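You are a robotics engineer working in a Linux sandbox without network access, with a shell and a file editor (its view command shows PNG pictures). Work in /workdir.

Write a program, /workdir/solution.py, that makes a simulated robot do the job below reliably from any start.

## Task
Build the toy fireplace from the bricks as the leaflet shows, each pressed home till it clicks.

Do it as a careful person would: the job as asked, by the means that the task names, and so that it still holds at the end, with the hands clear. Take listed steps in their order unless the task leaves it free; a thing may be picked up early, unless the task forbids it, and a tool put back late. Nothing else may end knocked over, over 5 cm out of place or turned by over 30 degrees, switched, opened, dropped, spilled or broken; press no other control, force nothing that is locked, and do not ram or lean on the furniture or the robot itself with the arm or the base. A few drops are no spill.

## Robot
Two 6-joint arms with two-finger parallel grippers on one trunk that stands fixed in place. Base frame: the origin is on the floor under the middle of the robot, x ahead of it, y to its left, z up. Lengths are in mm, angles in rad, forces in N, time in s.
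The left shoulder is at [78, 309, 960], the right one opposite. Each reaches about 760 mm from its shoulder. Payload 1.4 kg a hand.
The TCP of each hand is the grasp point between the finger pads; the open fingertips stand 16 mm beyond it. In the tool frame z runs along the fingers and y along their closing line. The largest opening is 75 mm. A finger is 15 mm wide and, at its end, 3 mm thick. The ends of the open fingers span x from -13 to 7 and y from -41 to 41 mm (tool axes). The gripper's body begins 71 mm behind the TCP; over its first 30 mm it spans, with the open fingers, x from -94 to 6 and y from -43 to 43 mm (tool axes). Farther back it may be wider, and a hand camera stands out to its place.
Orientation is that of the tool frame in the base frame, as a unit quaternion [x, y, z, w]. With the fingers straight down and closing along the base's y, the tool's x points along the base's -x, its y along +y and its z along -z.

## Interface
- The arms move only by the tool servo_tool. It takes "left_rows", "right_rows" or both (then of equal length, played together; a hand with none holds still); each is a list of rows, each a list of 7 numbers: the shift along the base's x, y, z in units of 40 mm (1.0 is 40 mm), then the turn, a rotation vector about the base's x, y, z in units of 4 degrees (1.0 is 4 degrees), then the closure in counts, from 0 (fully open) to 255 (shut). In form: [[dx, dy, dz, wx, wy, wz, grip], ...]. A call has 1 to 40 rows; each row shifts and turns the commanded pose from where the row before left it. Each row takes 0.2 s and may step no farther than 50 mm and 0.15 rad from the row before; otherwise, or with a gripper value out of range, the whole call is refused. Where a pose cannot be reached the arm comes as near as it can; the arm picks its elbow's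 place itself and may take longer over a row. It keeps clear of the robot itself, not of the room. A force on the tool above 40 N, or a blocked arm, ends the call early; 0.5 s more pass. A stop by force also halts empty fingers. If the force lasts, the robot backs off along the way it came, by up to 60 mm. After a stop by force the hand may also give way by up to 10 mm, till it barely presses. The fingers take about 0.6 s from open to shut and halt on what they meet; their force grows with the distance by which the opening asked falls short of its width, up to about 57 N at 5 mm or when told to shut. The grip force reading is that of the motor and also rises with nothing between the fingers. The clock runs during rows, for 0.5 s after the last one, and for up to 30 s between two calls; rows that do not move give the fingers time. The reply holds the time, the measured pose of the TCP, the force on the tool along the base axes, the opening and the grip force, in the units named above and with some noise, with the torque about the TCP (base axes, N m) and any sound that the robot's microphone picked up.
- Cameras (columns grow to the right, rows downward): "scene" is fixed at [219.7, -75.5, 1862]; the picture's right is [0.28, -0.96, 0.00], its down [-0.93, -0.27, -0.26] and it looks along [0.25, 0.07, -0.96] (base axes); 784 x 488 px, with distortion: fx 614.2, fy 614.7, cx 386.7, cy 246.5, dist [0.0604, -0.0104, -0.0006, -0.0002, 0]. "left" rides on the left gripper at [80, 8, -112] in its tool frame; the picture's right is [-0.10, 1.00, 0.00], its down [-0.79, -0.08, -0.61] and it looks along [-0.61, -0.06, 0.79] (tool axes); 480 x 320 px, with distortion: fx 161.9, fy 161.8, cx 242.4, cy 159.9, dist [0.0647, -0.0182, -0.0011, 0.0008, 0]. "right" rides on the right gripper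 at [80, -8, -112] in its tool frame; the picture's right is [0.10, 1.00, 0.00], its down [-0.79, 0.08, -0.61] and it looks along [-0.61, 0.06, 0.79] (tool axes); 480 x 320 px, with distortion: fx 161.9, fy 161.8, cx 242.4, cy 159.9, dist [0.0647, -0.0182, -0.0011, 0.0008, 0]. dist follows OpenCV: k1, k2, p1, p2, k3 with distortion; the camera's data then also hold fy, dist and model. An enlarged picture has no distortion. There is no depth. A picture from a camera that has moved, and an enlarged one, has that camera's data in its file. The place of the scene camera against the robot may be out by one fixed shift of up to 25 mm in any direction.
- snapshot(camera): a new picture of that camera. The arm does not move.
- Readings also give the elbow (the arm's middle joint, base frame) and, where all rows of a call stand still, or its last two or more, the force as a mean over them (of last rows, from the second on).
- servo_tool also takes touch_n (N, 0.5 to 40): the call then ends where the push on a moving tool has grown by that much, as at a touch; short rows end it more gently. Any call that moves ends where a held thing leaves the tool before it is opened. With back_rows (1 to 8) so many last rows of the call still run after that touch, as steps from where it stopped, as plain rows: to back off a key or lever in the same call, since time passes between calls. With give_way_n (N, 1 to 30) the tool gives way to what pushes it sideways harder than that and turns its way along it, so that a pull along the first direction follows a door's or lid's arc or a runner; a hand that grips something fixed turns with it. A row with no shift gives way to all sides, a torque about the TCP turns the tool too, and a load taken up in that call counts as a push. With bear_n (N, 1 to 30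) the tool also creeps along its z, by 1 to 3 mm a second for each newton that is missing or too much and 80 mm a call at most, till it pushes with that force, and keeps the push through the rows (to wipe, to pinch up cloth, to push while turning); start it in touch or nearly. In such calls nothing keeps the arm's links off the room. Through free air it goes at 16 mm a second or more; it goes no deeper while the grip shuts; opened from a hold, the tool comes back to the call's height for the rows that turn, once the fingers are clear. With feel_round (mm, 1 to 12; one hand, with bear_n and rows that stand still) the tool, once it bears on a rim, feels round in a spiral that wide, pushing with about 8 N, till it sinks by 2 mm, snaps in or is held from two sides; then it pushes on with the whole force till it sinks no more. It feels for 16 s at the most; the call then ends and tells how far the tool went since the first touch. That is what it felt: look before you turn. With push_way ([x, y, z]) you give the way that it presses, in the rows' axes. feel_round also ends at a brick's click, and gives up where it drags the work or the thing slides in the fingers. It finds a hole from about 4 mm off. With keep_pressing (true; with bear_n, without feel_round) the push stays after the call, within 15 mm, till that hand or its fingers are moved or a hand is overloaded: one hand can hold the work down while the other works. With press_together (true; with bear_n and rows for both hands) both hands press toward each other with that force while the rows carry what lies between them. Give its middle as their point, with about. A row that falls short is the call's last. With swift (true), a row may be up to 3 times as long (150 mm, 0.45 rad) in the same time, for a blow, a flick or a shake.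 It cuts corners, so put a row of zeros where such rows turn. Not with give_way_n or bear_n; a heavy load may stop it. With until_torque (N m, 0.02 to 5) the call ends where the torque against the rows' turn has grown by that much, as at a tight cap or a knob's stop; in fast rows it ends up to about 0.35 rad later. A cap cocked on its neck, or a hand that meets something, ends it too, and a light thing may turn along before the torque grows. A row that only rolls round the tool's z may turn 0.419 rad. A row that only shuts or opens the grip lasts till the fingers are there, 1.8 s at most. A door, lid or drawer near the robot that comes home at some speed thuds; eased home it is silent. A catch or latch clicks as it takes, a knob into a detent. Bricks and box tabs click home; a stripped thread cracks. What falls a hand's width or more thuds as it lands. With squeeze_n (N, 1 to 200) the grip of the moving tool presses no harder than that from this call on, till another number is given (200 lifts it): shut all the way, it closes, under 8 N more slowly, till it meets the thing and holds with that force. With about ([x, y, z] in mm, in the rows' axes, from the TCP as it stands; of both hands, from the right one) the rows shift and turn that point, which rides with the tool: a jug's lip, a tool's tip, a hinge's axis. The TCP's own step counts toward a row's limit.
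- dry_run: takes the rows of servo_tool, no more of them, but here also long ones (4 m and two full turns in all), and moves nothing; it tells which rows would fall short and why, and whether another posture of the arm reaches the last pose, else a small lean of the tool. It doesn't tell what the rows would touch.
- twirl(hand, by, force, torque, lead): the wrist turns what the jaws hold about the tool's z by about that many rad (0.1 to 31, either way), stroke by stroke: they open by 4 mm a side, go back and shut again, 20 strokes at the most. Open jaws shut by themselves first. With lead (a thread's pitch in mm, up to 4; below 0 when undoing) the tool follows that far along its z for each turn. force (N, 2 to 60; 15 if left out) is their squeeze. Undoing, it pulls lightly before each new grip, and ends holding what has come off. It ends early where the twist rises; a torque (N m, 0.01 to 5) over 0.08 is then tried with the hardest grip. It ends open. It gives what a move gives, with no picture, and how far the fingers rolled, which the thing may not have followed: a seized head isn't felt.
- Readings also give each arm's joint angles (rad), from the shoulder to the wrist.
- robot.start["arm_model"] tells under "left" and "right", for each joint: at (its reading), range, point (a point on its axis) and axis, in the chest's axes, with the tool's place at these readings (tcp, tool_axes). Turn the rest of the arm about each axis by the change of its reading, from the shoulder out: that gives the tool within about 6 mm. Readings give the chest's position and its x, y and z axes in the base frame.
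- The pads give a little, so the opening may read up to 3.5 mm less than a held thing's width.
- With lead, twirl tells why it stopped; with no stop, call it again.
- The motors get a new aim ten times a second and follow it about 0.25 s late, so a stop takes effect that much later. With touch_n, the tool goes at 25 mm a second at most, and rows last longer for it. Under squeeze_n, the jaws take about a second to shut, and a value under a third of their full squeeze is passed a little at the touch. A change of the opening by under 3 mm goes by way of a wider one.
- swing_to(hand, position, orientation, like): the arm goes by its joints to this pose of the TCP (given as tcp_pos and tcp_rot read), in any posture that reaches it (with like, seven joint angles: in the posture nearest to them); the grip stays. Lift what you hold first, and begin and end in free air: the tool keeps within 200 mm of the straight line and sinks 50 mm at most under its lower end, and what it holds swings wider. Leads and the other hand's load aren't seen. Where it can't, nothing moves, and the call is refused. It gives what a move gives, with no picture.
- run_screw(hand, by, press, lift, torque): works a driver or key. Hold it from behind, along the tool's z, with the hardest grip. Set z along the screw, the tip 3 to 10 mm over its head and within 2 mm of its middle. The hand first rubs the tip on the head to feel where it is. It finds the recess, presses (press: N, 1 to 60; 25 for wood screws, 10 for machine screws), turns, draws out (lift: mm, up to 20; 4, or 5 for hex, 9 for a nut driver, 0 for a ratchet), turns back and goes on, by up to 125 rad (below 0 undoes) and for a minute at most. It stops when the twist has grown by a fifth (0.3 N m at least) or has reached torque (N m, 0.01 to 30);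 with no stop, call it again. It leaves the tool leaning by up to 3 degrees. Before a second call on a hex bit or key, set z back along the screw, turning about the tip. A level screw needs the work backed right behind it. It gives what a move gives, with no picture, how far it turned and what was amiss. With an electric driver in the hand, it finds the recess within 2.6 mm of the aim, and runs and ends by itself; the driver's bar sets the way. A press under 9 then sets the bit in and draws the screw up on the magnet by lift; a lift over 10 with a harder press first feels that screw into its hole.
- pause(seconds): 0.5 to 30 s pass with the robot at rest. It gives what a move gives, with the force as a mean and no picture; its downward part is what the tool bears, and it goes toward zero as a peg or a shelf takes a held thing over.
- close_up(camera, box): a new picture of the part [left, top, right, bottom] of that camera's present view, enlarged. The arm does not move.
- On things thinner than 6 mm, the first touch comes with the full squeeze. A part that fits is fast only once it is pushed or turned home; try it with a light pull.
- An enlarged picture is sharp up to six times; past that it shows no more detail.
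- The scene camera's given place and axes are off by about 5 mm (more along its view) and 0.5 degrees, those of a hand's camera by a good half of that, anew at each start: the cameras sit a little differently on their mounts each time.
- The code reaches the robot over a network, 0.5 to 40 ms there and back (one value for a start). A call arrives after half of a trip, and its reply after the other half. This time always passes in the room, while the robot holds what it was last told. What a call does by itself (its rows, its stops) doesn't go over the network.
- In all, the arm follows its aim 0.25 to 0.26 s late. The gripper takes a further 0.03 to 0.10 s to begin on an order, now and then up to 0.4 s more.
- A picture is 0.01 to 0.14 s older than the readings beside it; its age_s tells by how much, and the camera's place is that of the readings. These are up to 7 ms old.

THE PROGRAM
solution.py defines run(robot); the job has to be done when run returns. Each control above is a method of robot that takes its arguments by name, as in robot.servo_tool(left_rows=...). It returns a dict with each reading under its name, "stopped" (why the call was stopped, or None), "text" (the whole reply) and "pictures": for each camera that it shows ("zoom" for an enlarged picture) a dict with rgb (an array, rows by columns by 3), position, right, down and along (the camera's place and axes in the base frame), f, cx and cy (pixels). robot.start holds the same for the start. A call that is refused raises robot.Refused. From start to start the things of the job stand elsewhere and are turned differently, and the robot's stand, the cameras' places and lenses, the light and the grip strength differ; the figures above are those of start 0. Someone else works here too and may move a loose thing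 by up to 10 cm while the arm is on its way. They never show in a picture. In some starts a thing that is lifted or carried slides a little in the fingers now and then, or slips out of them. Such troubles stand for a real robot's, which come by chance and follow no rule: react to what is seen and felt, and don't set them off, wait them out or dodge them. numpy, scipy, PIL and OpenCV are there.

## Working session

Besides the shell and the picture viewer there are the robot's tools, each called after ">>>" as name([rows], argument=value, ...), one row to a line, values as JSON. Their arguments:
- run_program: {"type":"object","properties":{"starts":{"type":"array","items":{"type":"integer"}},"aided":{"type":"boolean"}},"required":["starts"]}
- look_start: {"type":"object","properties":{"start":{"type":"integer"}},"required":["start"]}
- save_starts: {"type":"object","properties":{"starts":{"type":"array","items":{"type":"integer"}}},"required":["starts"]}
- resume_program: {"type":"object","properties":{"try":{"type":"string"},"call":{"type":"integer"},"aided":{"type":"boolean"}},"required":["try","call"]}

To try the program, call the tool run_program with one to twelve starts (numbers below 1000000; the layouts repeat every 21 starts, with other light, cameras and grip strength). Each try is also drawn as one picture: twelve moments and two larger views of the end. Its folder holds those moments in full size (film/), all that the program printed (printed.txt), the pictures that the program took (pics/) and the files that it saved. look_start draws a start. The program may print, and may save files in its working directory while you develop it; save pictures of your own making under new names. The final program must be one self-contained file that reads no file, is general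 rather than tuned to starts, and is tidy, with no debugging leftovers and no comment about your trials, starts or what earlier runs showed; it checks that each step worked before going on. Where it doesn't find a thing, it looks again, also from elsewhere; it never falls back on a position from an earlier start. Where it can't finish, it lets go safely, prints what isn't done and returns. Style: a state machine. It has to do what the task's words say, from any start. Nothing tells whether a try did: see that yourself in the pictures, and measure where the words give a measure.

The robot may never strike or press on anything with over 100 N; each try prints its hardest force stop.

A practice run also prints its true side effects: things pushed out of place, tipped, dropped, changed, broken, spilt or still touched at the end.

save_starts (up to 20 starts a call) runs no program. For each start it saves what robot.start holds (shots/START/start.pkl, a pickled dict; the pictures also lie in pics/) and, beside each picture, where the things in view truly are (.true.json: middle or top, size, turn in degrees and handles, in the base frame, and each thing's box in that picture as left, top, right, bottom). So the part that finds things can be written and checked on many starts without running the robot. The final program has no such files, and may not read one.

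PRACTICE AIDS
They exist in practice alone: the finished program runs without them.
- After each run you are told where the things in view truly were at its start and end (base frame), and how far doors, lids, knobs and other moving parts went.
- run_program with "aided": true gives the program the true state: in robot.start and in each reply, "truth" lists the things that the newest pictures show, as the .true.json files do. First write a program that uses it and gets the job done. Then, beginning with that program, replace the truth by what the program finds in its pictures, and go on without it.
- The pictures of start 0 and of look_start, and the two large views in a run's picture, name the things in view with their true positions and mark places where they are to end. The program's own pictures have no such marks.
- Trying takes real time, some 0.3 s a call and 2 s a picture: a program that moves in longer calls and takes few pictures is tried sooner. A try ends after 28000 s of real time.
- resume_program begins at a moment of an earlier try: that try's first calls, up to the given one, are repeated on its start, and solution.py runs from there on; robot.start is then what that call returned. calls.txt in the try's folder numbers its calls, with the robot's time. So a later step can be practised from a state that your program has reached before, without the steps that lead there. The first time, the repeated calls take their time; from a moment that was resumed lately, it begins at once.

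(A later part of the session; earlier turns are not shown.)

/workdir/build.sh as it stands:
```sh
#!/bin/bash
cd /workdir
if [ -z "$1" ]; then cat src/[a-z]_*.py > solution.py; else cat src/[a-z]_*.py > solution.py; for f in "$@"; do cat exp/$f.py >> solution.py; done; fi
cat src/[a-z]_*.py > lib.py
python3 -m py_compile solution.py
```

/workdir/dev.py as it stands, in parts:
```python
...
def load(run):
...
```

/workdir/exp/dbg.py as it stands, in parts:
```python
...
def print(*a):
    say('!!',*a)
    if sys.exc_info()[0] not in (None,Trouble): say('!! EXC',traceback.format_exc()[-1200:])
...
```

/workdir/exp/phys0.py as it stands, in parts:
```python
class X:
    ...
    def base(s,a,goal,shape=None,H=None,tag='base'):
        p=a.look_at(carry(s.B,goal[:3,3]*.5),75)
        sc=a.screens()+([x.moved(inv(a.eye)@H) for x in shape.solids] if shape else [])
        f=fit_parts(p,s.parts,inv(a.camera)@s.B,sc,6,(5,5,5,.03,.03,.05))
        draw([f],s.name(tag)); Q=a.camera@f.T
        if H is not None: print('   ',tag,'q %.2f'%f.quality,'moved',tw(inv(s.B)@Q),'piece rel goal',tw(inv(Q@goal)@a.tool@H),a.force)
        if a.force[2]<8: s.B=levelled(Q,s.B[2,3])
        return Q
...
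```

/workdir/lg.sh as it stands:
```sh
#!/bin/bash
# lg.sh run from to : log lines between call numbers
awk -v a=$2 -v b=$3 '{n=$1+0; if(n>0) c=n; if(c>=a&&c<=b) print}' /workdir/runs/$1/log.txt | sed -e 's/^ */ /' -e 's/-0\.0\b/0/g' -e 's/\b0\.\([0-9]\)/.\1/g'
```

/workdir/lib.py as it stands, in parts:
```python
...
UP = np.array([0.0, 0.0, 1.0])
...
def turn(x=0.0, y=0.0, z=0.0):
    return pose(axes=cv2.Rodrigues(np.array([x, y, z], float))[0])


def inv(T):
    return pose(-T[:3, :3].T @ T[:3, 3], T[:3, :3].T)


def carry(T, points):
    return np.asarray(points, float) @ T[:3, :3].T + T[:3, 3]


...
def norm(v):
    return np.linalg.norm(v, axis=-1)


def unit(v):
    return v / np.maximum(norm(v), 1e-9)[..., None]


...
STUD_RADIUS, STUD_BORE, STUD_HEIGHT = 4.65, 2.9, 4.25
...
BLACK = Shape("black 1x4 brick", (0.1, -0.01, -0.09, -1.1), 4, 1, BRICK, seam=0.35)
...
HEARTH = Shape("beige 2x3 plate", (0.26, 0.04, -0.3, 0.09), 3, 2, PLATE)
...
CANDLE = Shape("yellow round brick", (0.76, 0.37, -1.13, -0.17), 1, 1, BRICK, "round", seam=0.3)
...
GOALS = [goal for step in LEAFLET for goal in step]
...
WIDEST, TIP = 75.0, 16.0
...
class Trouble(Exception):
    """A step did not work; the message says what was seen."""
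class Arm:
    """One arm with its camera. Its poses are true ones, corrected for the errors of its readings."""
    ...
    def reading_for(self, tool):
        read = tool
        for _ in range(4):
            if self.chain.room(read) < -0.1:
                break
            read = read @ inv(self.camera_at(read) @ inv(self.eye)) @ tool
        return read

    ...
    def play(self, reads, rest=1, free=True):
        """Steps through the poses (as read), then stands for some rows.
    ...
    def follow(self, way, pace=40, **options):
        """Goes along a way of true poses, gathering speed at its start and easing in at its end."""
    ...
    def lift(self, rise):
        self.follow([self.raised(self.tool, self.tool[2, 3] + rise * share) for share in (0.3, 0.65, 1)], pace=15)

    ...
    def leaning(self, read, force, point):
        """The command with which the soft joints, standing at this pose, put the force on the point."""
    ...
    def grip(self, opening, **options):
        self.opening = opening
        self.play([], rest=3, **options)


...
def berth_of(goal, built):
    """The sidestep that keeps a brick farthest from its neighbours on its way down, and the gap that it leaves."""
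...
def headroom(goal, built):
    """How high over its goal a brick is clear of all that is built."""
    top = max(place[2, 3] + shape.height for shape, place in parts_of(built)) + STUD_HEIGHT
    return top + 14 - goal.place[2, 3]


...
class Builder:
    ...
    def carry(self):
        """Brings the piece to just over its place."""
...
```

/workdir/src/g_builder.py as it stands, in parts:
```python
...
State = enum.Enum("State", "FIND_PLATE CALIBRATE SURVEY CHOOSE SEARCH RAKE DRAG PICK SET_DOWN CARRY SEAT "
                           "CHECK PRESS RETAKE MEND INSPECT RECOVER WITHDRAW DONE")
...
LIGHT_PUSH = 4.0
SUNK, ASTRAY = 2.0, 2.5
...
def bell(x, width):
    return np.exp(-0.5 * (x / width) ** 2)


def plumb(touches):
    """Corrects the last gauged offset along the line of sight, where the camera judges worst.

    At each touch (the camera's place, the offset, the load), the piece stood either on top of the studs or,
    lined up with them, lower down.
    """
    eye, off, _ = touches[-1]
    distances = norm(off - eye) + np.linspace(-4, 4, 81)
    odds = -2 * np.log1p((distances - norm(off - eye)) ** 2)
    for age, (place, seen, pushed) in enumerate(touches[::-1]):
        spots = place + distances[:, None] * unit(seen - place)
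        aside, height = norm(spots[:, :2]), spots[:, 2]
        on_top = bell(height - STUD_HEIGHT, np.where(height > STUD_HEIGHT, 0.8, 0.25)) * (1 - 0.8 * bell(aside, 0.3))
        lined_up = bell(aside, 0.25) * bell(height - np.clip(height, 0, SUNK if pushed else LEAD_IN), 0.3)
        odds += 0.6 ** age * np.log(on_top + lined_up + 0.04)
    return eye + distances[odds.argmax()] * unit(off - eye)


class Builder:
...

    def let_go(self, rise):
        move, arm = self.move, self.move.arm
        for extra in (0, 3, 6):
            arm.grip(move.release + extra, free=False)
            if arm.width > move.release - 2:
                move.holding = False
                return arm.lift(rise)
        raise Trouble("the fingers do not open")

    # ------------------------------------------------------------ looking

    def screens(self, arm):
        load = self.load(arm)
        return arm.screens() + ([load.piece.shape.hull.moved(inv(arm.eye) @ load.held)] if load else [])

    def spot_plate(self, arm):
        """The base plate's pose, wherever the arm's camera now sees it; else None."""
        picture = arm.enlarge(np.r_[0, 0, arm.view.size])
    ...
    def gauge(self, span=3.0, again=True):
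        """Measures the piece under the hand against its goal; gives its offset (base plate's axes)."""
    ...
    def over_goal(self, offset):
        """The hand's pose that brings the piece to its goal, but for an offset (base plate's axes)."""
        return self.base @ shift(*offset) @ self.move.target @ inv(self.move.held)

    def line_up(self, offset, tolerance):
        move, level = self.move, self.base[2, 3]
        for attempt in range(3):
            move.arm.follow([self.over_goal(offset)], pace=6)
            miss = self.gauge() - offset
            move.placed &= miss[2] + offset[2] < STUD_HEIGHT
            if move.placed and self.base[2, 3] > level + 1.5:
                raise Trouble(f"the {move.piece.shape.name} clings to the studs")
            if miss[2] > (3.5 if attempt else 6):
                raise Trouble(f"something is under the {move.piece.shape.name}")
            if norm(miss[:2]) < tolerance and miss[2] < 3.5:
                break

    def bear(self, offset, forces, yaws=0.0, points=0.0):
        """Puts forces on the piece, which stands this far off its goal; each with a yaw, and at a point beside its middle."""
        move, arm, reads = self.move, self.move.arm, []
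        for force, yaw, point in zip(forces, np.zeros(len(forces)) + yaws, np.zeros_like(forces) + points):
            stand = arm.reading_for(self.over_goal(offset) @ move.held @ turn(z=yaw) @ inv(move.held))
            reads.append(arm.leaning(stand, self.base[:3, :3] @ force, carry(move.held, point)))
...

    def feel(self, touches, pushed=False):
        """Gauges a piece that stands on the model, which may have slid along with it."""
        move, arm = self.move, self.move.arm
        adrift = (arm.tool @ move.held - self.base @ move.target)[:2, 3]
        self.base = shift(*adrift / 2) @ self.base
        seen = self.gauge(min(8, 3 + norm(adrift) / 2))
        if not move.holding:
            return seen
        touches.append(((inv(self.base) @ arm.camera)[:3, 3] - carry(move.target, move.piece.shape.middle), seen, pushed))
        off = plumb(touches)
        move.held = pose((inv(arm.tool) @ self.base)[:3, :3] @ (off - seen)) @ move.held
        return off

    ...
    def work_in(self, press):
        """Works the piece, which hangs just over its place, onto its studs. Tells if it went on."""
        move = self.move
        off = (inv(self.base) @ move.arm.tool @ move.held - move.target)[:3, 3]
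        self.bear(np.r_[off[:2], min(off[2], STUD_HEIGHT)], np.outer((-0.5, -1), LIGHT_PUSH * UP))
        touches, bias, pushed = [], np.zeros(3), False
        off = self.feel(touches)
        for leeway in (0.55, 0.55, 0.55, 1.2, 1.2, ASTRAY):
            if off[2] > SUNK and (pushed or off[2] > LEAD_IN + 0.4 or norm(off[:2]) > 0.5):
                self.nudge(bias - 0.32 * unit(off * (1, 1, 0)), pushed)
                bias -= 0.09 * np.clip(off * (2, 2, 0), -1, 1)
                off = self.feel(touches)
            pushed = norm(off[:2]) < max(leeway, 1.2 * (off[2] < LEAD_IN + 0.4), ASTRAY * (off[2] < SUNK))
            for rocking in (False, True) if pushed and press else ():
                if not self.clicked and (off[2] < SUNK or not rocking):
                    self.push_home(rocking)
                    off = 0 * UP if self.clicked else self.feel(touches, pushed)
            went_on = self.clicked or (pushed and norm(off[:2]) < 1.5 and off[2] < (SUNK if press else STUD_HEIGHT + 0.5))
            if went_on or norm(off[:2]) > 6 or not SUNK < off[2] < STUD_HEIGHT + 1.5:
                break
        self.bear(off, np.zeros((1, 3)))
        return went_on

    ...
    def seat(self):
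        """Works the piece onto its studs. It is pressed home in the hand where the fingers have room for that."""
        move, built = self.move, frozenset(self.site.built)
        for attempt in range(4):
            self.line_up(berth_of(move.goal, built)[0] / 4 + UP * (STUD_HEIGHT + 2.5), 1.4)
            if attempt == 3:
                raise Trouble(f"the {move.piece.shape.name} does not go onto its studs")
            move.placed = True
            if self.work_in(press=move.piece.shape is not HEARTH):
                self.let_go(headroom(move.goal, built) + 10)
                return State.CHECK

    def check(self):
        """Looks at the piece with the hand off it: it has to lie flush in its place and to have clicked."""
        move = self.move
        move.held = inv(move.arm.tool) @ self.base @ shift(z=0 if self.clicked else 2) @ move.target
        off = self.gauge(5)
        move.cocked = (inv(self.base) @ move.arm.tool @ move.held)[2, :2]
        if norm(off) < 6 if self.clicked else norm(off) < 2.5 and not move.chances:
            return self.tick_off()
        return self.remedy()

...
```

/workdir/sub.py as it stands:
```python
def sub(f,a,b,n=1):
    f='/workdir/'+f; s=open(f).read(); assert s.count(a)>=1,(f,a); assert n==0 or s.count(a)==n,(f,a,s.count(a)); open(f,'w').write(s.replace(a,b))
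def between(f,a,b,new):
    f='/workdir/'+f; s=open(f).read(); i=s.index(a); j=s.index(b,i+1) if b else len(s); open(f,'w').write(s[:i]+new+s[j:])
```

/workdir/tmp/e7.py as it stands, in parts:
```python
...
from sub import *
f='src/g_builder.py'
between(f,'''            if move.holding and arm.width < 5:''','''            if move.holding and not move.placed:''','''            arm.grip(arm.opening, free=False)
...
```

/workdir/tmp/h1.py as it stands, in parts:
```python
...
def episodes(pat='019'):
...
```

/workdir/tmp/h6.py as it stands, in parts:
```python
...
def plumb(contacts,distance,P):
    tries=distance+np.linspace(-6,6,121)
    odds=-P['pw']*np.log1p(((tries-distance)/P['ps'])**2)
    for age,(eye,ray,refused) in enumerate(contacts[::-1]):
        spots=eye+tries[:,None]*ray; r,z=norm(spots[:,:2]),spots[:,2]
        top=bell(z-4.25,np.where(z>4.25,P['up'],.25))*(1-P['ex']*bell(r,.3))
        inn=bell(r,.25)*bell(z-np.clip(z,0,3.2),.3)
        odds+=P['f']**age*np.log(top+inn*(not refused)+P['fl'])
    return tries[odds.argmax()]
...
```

View /workdir/tmp/a.png

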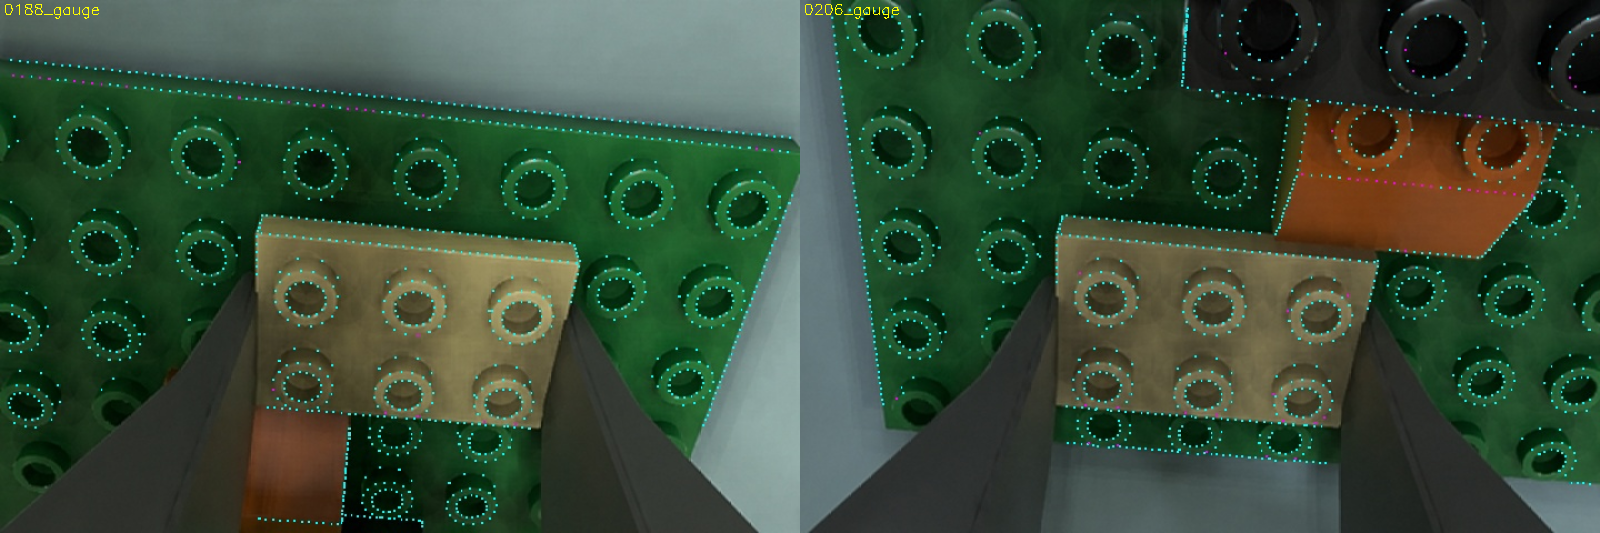

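```bash
cd /workdir && ./lg.sh 020_start17 90 140 | cut -c1-140;  ./lg.sh 020_start5 112 192 | cut -c1-140
```

```text
 93 model [.90] [503.4 -172.9 740.5] 90.0
 93 DRAG -> CHOOSE
 93 CHOOSE -> PICK
 ===== 0 black 1x4 brick right spin 0 tilt 0 [.0 .0 7.5] [422 -502 -81] GOAL
 95 sight [.87] [-.3 -2.1 31.3 -.1 -.3 -.5] z 2.2
 97 sight [.88] [.1 -.4 19.8 -.1 -.3 -.3] z 2.3
 99 sight [.87] [1.0 -.1 1.4 0 -.4 -.1] z 2.3
 101 PICK -> CARRY
 103 hand [.83] [-.6 .2 -.4 .2 -.2 .3] w 14.4
 104 model [.88] [503.3 -172.7 741.0] -90.0
 106 gauge [.88 .81] [-.13 .04 11.97] [.5 -.7 .0] F 1 [503.6 -172.7 740.9] -90.1 H [-.6 .3 -.2 .5 -.4 .3]
 106 CARRY -> SEAT
 108 gauge [.88 .83] [.44 -.20 7.15] [.3 -.4 -.1] F 0 [503.8 -172.9 741.0] -90.1 H [-.6 .3 -.2 .7 -.4 .3]
 110 gauge [.89 .82] [1.84 -.69 4.14] [0 -.2 -.1] F 5 [503.6 -172.9 740.2] -90.0 H [-.5 .3 -.4 .8 -.4 .3]
 111 nudge [-.30 .12 .00] .3
 112 gauge [.88 .82] [1.75 -.30 4.27] [-.3 -.2 -.1] F 6 [503.3 -172.1 740.0] -89.9 H [-.6 .4 -.3 .8 -.5 .3]
 113 nudge [-.41 .14 .00] .4
 114 gauge [.88 .81] [1.46 .24 4.07] [.0 .0 .1] F 5 [503.5 -171.4 740.1] -89.8 H [-.6 .4 -.3 .8 -.5 .2]
 115 nudge [-.50 .09 .00] .5
 116 gauge [.88 .80 .80] [1.35 .59 4.14] [.1 .0 .1] F 6 [504.4 -170.7 740.1] -89.8 H [-.6 .4 -.3 .9 -.4 .3]
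 117 nudge [-.56 -.03 .00] .6
 118 gauge [.88 .80] [1.26 .72 4.16] [0 .0 0] F 5 [503.9 -169.8 739.9] -89.8 H [-.6 .4 -.3 .9 -.5 .3]
 119 nudge [-.64 -.15 .00] .7
 120 gauge [.88 .82] [1.23 .73 4.12] [.0 .1 -.1] F 7 [503.6 -168.6 739.7] -89.8 H [-.5 .4 -.4 .9 -.5 .3]
 121 nudge [-.72 -.25 .00] .8
 122 gauge [.88 .81] [1.16 .68 4.20] [-.3 .2 0] F 7 [503.3 -167.0 740.1] -89.7 H [-.5 .4 -.3 .9 -.5 .3]
 123 push 0 []
 124 gauge [.88 .82] [1.17 .71 4.08] [.1 .1 0] F 10 [502.5 -166.1 739.1] -89.6 H [-.5 .3 -.3 .9 -.5 .3]
 127 gauge [.88 .81] [1.27 .09 4.24] [-.4 -.1 .1] F 0 [502.9 -165.2 740.8] -89.6 H [-.5 .3 -.3 .9 -.5 .3]
 127 SEAT -> None
 !! SEAT: the black 1x4 brick clings to the studs
 130 RECOVER -> PRESS
 132 gauge [.93 .41 .89] [1.17 -.34 4.25] [.3 .1 -.1] F 1 [504.1 -165.3 740.8] -89.6
 134 gauge [.93 .88 .89] [1.18 -.37 4.27] [.4 .1 -.1] F 1 [504.1 -166.7 740.7] -89.8
 136 gauge [.92 .88 .88] [1.19 -.31 4.25] [.5 .0 -.2] F 0 [504.6 -167.4 740.6] -89.9
 138 gauge [.93 .73 .88] [1.22 -.34 4.29] [2.8 .0 -.2] F 4 [504.4 -167.4 739.9] -89.9
 139 nudge [-.31 .09 .00] .3
 140 gauge [.93 .60 .83] [-.06 .01 2.69] [4.3 .2 0] F 4 [505.7 -167.2 740.3] -89.9
 112 sight [.92] [.3 2.0 18.1 .1 .1 .2] z .4
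 114 sight [.91] [-1.3 -.2 .9 .1 .2 0] z .2
 116 PICK -> CARRY
 118 hand [.88] [1.6 .1 -.1 .2 -.2 0] w 14.3
 119 model [.92] [493.7 -156.1 741.3] 176.4
 122 gauge [.93 .88] [-.14 1.76 10.29] [-.6 -.1 -.1] F 1 [493.0 -154.1 741.5] 176.6 H [1.8 .2 -.2 .4 -.2 .1]
 122 CARRY -> SEAT
 124 gauge [.94 .87] [.72 .52 8.01] [0 0 .0] F 1 [493.2 -153.7 741.3] 176.6 H [1.8 .3 -.2 .5 -.2 .1]
 126 gauge [.94 .87] [1.46 .31 4.37] [.5 -.3 .2] F 6 [492.8 -154.6 740.5] 176.6 H [1.8 .3 -.2 .5 -.2 .1]
 127 nudge [-.31 -.07 .00] .3
 128 gauge [.93 .87] [1.37 .03 4.26] [.5 0 .1] F 8 [494.1 -154.6 740.2] 176.7 H [1.8 .3 -.2 .6 -.2 .1]
 129 nudge [-.41 -.06 .00] .4
 130 gauge [.94 .87] [1.13 -.67 4.13] [.2 .2 0] F 10 [496.7 -155.2 740.2] 176.6 H [1.9 .3 -.2 .6 -.2 .1]
 131 nudge [-.46 .09 .00] .5
 132 gauge [.94 .88] [.81 -.50 4.08] [.4 .1 -.1] F 10 [498.7 -155.9 740.3] 176.6 H [1.8 .3 -.2 .6 -.2 .1]
 133 nudge [-.56 .18 .00] .6
 134 gauge [.94 .85] [.77 -.53 4.24] [.4 .4 -.1] F 9 [501.3 -156.7 740.3] 176.7 H [1.8 .3 -.2 .6 -.1 .0]
 135 push 0 []
 136 gauge [.93 .87] [.00 -.10 2.59] [.4 .2 .2] F 9 [501.8 -156.8 740.1] 176.4 H [1.7 .3 -.1 .6 -.3 .1]
 137 nudge [-.09 .30 .00] .3
 138 gauge [.93 .89] [-.09 -.12 1.73] [.9 .1 .4] F 5 [501.5 -158.8 741.0] 175.9 H [1.8 .3 -.1 .5 -.5 .1]
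 139 push 1 ['click']
 142 SEAT -> CHECK
 143 gauge [.94 .91 .91] [.20 -.11 .42] [-.1 .1 .1] F -0 [502.6 -157.6 742.0] 176.0
 143 CHECK -> CHOOSE
 143 CHOOSE -> PICK
 ===== 1 black 1x4 brick right spin 0 tilt 30 [-6.0 .0 11.0] [657 -341 22] GOAL
 145 sight [.90] [-1.4 -1.3 34.4 -.3 .2 -.5] z -.1
 147 sight [.89] [.1 -.5 16.3 .0 .0 -.2] z .1
 149 sight [.90] [.2 0 -.1 0 0 .1] z .0
 151 PICK -> CARRY
 153 hand [.85] [-.1 .1 .2 .0 .1 .0] w 14.3
 154 model [.91] [502.8 -156.9 742.2] 176.1
 156 gauge [.92 .86] [-.30 -1.01 11.62] [-.6 -.1 .3] F 2 [502.8 -156.7 741.7] 176.1 H [-.2 .3 .2 .3 .2 .1]
 156 CARRY -> SEAT
 158 gauge [.93 .87] [-.53 -.86 6.91] [.0 .3 0] F 0 [502.8 -157.8 741.6] 176.0 H [-.5 .3 .3 .5 .2 .1]
 160 gauge [.93 .86] [1.37 .07 4.50] [.5 -.1 .2] F 5 [502.6 -158.5 741.0] 175.9 H [-.8 .2 .5 .3 .3 .1]
 161 nudge [-.32 -.02 .00] .3
 162 gauge [.93 .88] [.75 -.06 3.76] [.1 -.4 .1] F 3 [501.7 -158.6 741.4] 176.0 H [-1.1 .2 .6 .3 .3 .1]
 163 nudge [-.41 -.00 .00] .4
 164 gauge [.92 .89] [1.26 -.08 3.87] [.2 .0 .3] F 3 [504.0 -159.5 741.3] 175.8 H [-1.6 .2 .8 .3 .4 .1]
 165 nudge [-.50 .00 .00] .5
 166 gauge [.92 .89] [1.56 -.05 3.82] [.0 .3 .2] F 3 [507.1 -160.6 741.0] 175.7 H [-1.9 .2 .9 .3 .5 .1]
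 167 nudge [-.59 .01 .00] .6
 168 gauge [.93 .88] [1.74 -.05 3.59] [.2 .1 .2] F 2 [510.8 -162.0 741.3] 175.4 H [-2.1 .2 1.0 .3 .6 .1]
 169 nudge [-.68 .01 .00] .7
 170 gauge [.93 .88] [1.97 -.06 3.46] [.4 0 .2] F 2 [513.6 -163.7 741.2] 175.4 H [-2.4 .2 1.1 .4 .7 .1]
 171 nudge [-.77 .01 .00] .8
 172 gauge [.92 .87] [2.31 -.06 3.28] [.1 .3 .2] F 2 [518.4 -165.1 741.3] 174.9 H [-2.7 .2 1.2 .5 .7 .1]
 175 gauge [.83 .81] [3.75 .19 4.11] [-.3 -.2 .1] F -0 [521.9 -166.3 742.6] 174.9 H [-3.4 .2 1.5 .6 .8 .1]
 178 model [.92] [524.7 -165.8 746.4] 174.8
 179 gauge [.93 .86] [2.52 -.07 3.39] [-.2 .2 .3] F -0 [524.7 -165.8 746.3] 174.8 H [-2.8 .2 1.3 .7 .8 .2]
 179 gauge  [2.52 -.07 3.39] [-.2 .2 .3] F -0 [524.7 -165.8 746.3] 174.8 H [-2.8 .2 1.3 .7 .8 .2]
 179 SEAT -> None
 !! SEAT: the black 1x4 brick clings to the studs
 182 RECOVER -> PRESS
 184 gauge [.90 .57 .88] [-.34 .44 3.00] [.5 1.6 -.5] F -0 [521.5 -163.2 741.5] 175.1
 186 gauge [.91 .85 .87] [-.28 .47 2.82] [.8 1.4 -.4] F -0 [522.2 -162.9 741.8] 175.1
 188 gauge [.91 .85 .87] [-.32 .48 2.87] [.7 1.5 -.4] F 0 [522.1 -163.2 741.4] 175.0
 191 gauge [.91 .86 .87] [-.32 .51 2.92] [.8 1.4 -.4] F 3 [522.2 -163.2 741.2] 175.0
 192 nudge [.17 -.27 .00] .3
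```

```bash
cd /workdir && cat > tmp/h7.py <<'EOF'
from dev import *
sys.path.insert(0,'/workdir/tmp')
from h1 import episodes
X=[];LL={}
for run,ep in episodes():
    if run not in LL:
        st,L=load(run); LL[run]=L,{h:Arm(types.SimpleNamespace(start=st),h,[]) for h in ('left','right')}
    L,A=LL[run]; k=0
    for a,b in zip(ep,ep[1:]):
        if a.get('caller')=='line_up' and b.get('caller')=='feel' and b['off'][2]>3.7-(GOALS[a['goal']].shape in(BLACK,CANDLE)) and k<1:
            k+=1; arm=A[a['side']]; R=a['base'][:3,:3]
            out=unit(np.r_[a['read'][:2,3]-arm.chain.foot,0]); F=np.array([out,np.cross(UP,out),UP])
            drift=F@R@(b['off']-a['off'])
            held=a['eye']@a['piece']; p=held[:3,3]
            cmd=F@(carry(arm.leaning(a['read'],-4*UP,p),p)-carry(a['read'],p))
            rd=F@(carry(b['read'],p)-carry(a['read'],p))
            X.append(np.r_[drift,cmd,rd,F@a['read'][:3,0],a['tilt'],a['side']=='left',F@R@a['off'],int(run[9:])])
X=np.array(X); print(len(X)); print('drift',X[:,:3].mean(0),X[:,:3].std(0)); print('cmd',X[:,3:6].mean(0),X[:,3:6].std(0)); print('read',X[:,6:9].mean(0),X[:,6:9].std(0))
for j in (0,1):
  for cols in ([3+j],[3+j,9+j],[3,4,5,9,10,12,13,2],[6+j]):
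    A=np.c_[X[:,cols],np.ones(len(X))]; c=np.linalg.lstsq(A,X[:,j],rcond=None)[0]; print(j,cols,c,(A@c-X[:,j]).std().round(2))
for s in np.unique(X[:,-1]): print(s,X[X[:,-1]==s,:2].mean(0),X[X[:,-1]==s,:2].std(0))
print('hover',X[:,14:17].mean(0),X[:,14:17].std(0))
EOF
./py tmp/h7.py
```

```text
112
drift [-0.49 -0.12 -2.7 ] [0.9  0.72 1.08]
cmd [-2.05 -0.54 -4.19] [3.   2.43 0.94]
read [-0.7  -0.27 -3.49] [1.03 1.06 0.95]
0 [3] [ 0.24 -0.  ] 0.55
0 [3, 9] [ 0.24 -0.34 -0.13] 0.53
0 [3, 4, 5, 9, 10, 12, 13, 2] [ 0.24  0.05 -0.09 -0.4   0.13 -0.    0.07  0.21  0.05] 0.45
0 [6] [0.84 0.1 ] 0.25
1 [4] [ 0.21 -0.01] 0.49
1 [4, 10] [ 0.2  -0.05 -0.  ] 0.49
1 [3, 4, 5, 9, 10, 12, 13, 2] [ 0.01  0.2  -0.01 -0.15 -0.03 -0.    0.16  0.16  0.33] 0.45
1 [7] [0.52 0.02] 0.45
1.0 [-0.62 -0.2 ] [0.7  0.78]
4.0 [0.16 0.27] [0.93 0.65]
5.0 [-0.65  0.18] [1.12 0.48]
10.0 [-0.59 -0.41] [0.69 0.75]
11.0 [-0.41  0.17] [0.96 0.66]
12.0 [-0.48 -0.52] [0.5  0.68]
14.0 [-1.51 -0.11] [0. 0.]
17.0 [-0.77 -0.46] [0.77 0.64]
18.0 [-0.43  0.05] [1.04 0.52]
hover [-0.18 -0.14  6.73] [0.8  0.9  0.92]
```

```bash
cd /workdir && cat > tmp/e2.py <<'EOF'
import sys; sys.path.insert(0,'/workdir')
from sub import *
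G='src/g_builder.py'
between(G,'    def line_up(self','    def feel(','''    def line_up(self, offset, tolerance):
        for attempt in range(3):
            self.move.arm.follow([self.over_goal(offset)], pace=6)
            miss = self.gauge() - offset
            if miss[2] > (3.5 if attempt else 6):
                raise Trouble(f"something is under the {self.move.piece.shape.name}")
            if norm(miss[:2]) < tolerance and miss[2] < 3.5:
                break

    def bear(self, offsets, forces, yaws=0.0, points=0.0):
        """Puts forces on the piece, one after the other; each at an offset from its goal, a yaw, and a point on it."""
        move, arm, reads, each = self.move, self.move.arm, [], np.zeros_like(forces)
        for offset, force, yaw, point in zip(each + offsets, forces, each[:, 0] + yaws, each + points):
            stand = arm.reading_for(self.over_goal(offset) @ move.held @ turn(z=yaw) @ inv(move.held))
            reads.append(arm.leaning(stand, self.base[:3, :3] @ force, carry(move.held, point)))
        arm.play(reads, rest=2, free=False)

''')
between(G,'        move = self.move\n        off = (inv(self.base) @ move.arm.tool @ move.held - move.target)','        touches, bias','''        move = self.move
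        off = (inv(self.base) @ move.arm.tool @ move.held - move.target)[:3, 3]
        stand = UP * STUD_HEIGHT if move.holding else np.r_[off[:2], min(off[2], STUD_HEIGHT)]
        self.bear(stand + np.outer((0.5, -1, -1, -0.5, 0), UP), np.outer((0, 0, 0, -0.5, -1), LIGHT_PUSH * UP))
''')
sub(G,'(0.55, 0.55, 0.55, 1.2, 1.2, ASTRAY)','(0.55, 0.55, 0.9, 1.2, ASTRAY)')
between(G,'        move, built = self.move, frozenset(self.site.built)\n        for attempt in range(4):','    def check(','''        move, built, level = self.move, frozenset(self.site.built), self.base[2, 3]
        for _ in range(4):
            self.line_up(berth_of(move.goal, built)[0] / 4 + UP * (STUD_HEIGHT + 2.5), 1.4)
            move.placed = True
            if self.work_in(press=move.piece.shape is not HEARTH):
                self.let_go(headroom(move.goal, built) + 10)
                return State.CHECK
            move.arm.lift(5)
            if self.gauge()[2] < STUD_HEIGHT and self.base[2, 3] > level + 1.5:
                raise Trouble(f"the {move.piece.shape.name} clings to the studs")
            move.placed = False
        raise Trouble(f"the {move.piece.shape.name} does not go onto its studs")

''')
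sub(G,'np.log(on_top + lined_up + 0.04)','np.log(on_top + 12 * lined_up + 0.04)')
sub(G,' * (1 - 0.8 * bell(aside, 0.3))','')
sub(G,'''        touches.append(((inv(self.base) @ arm.camera)[:3, 3] - carry(move.target, move.piece.shape.middle), seen, pushed))
''','''        eye = (inv(self.base) @ arm.camera)[:3, 3] - carry(move.target, move.piece.shape.middle)
        touches[len(touches) - pushed:] = [(eye, seen, pushed)]
''')
sub(G,'self.feel(touches, pushed)','self.feel(touches, pushed=True)')
between(G,'    def let_go(','    # ------------------------------------------------------------ looking','''    def let_go(self, rise):
        """Opens the fingers and lifts the hand. Where studs stop the fingertips, it rises a little first."""
        move, arm = self.move, self.move.arm
        for extra in (0, 0.5, 3, 6):
            arm.grip(min(move.release + extra, WIDEST), free=False)
            move.holding = False
            if arm.width > move.release - 2:
                return arm.lift(rise)
            arm.lift(3)
        raise Trouble("the fingers do not open")

''')
EOF
./py tmp/e2.py && ./build.sh rec dbg cfg && sed -i -e "s/np.log(top+inn\*(not refused)/np.log(top+P['w']*inn*(not refused)/" -e "s/^P=dict.*/P=dict(pw=2,ps=1,up=.8,f=.6,fl=.04,ex=0,w=12); ev(P,True)/" -e "s/^for k,vs in.*/for k,vs in dict(w=(1,5,25),up=(.5,)).items():/" tmp/h6.py && ./py tmp/h6.py | grep -v start17
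```

```text
019_start14 112 [ 1.93 -0.91  3.75] [ 2.32 -0.88  4.05]
019_start14 114 [1.12 0.71 3.48] [1.84 0.76 4.02]
019_start14 116 [1.21 0.47 3.51] [2.01 0.52 4.11]
019_start14 118 [ 0.75 -0.01  3.55] [1.54 0.05 4.15]
019_start14 120 [ 0.88 -0.03  3.41] [1.75 0.04 4.07]
019_start14 122 [-0.56 -1.95  3.94] [ 0.23 -1.89  4.54]
019_start14 124 [-1.3  -0.56  2.46] [-0.2  -0.48  3.32]
019_start14 126 [-1.45 -0.55  2.31] [-0.2  -0.46  3.3 ]
019_start14 128 [-1.55 -0.53  2.2 ] [-0.15 -0.43  3.32]
019_start5 728 [2.68 2.02 2.86] [2.68 2.02 2.86]
019_start5 730 [-1.73  0.16  1.32] [-0.09 -0.18  2.58]
019_start5 732 [-3.74  0.5  -2.22] [-0.13 -0.13  0.72]
019_start5 734 [-3.72  0.49 -2.19] [-0.11 -0.12  0.76]
in 151 [0.   0.18 0.12] [0.   0.75 1.  ]
orange sloped brick 23 [0.61 0.61 0.49] [0.88 1.05 0.91]
beige 2x3 plate 18 [0.72 0.72 0.58] [1.3  1.3  1.39]
red 2x2 brick 43 [0.37 0.51 0.59] [0.71 1.68 2.53]
white 1x2 brick 21 [0.34 0.34 0.22] [0.9  0.9  0.41]
white arch 11 [0.27 0.21 0.2 ] [0.36 0.4  0.31]
brown 2x4 plate 12 [0.28 0.29 0.51] [0.58 0.58 1.18]
grey sloped brick 18 [0.55 0.77 0.57] [0.76 1.01 0.79]
yellow round brick 12 [1.25 1.16 0.7 ] [2.45 2.45 2.33]
grey 2x2 brick 9 [0.28 0.29 0.22] [0.41 0.41 0.38]
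black 1x4 brick 38 [0.91 0.97 0.66] [1.73 1.73 1.29]
{'pw': 2, 'ps': 1, 'up': 0.8, 'f': 0.6, 'fl': 0.04, 'ex': 0, 'w': 12} [0.64 0.68 0.54] [0.17 0.22 0.12] 2.0
{'pw': 2, 'ps': 1, 'up': 0.8, 'f': 0.6, 'fl': 0.04, 'ex': 0, 'w': 1} [0.64 0.68 0.48] [0.17 0.22 0.1 ] 6.0
{'pw': 2, 'ps': 1, 'up': 0.8, 'f': 0.6, 'fl': 0.04, 'ex': 0, 'w': 5} [0.64 0.68 0.49] [0.17 0.22 0.11] 2.0
{'pw': 2, 'ps': 1, 'up': 0.8, 'f': 0.6, 'fl': 0.04, 'ex': 0, 'w': 25} [0.64 0.68 0.59] [0.17 0.22 0.14] 1.0
{'pw': 2, 'ps': 1, 'up': 0.5, 'f': 0.6, 'fl': 0.04, 'ex': 0, 'w': 12} [0.64 0.68 0.59] [0.17 0.22 0.13] 2.0
```

```bash
cd /workdir && ls && wc -l src/*.py && cat build.sh
```

```text
__pycache__
build.sh
dev.py
exp
lg.sh
lib.py
mont.py
ns.py
pics
pics.py
py
replay.py
runs
seg.sh
shots
show.sh
sl.py
solution.py
src
src019
st.py
start0
sub.py
tmp
tr.sh
run 017 (2 of 6): drag works; brick sat 3 mm higher in fingers than at last sight (hand had not sunk; 2-3.5 mm shifts in pad plane occur in many starts) broke in-hand fit; model hid loose brick from camera at pick
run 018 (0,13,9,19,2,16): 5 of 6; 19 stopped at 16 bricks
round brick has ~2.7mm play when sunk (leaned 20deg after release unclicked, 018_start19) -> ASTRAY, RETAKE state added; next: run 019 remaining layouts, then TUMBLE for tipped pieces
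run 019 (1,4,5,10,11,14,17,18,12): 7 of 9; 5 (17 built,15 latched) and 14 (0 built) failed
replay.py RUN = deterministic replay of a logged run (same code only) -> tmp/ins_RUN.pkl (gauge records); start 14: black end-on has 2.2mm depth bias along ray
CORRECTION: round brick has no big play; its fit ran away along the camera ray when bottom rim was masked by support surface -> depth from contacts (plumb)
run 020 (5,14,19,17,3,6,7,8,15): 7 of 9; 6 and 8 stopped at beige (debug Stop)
   156 src/a_base.py
   140 src/b_shapes.py
   291 src/c_vision.py
   230 src/d_arm.py
   168 src/e_table.py
   445 src/f_plan.py
   690 src/g_builder.py
  2120 total
#!/bin/bash
cd /workdir
if [ -z "$1" ]; then cat src/[a-z]_*.py > solution.py; else cat src/[a-z]_*.py > solution.py; for f in "$@"; do cat exp/$f.py >> solution.py; done; fi
cat src/[a-z]_*.py > lib.py
python3 -m py_compile solution.py
```

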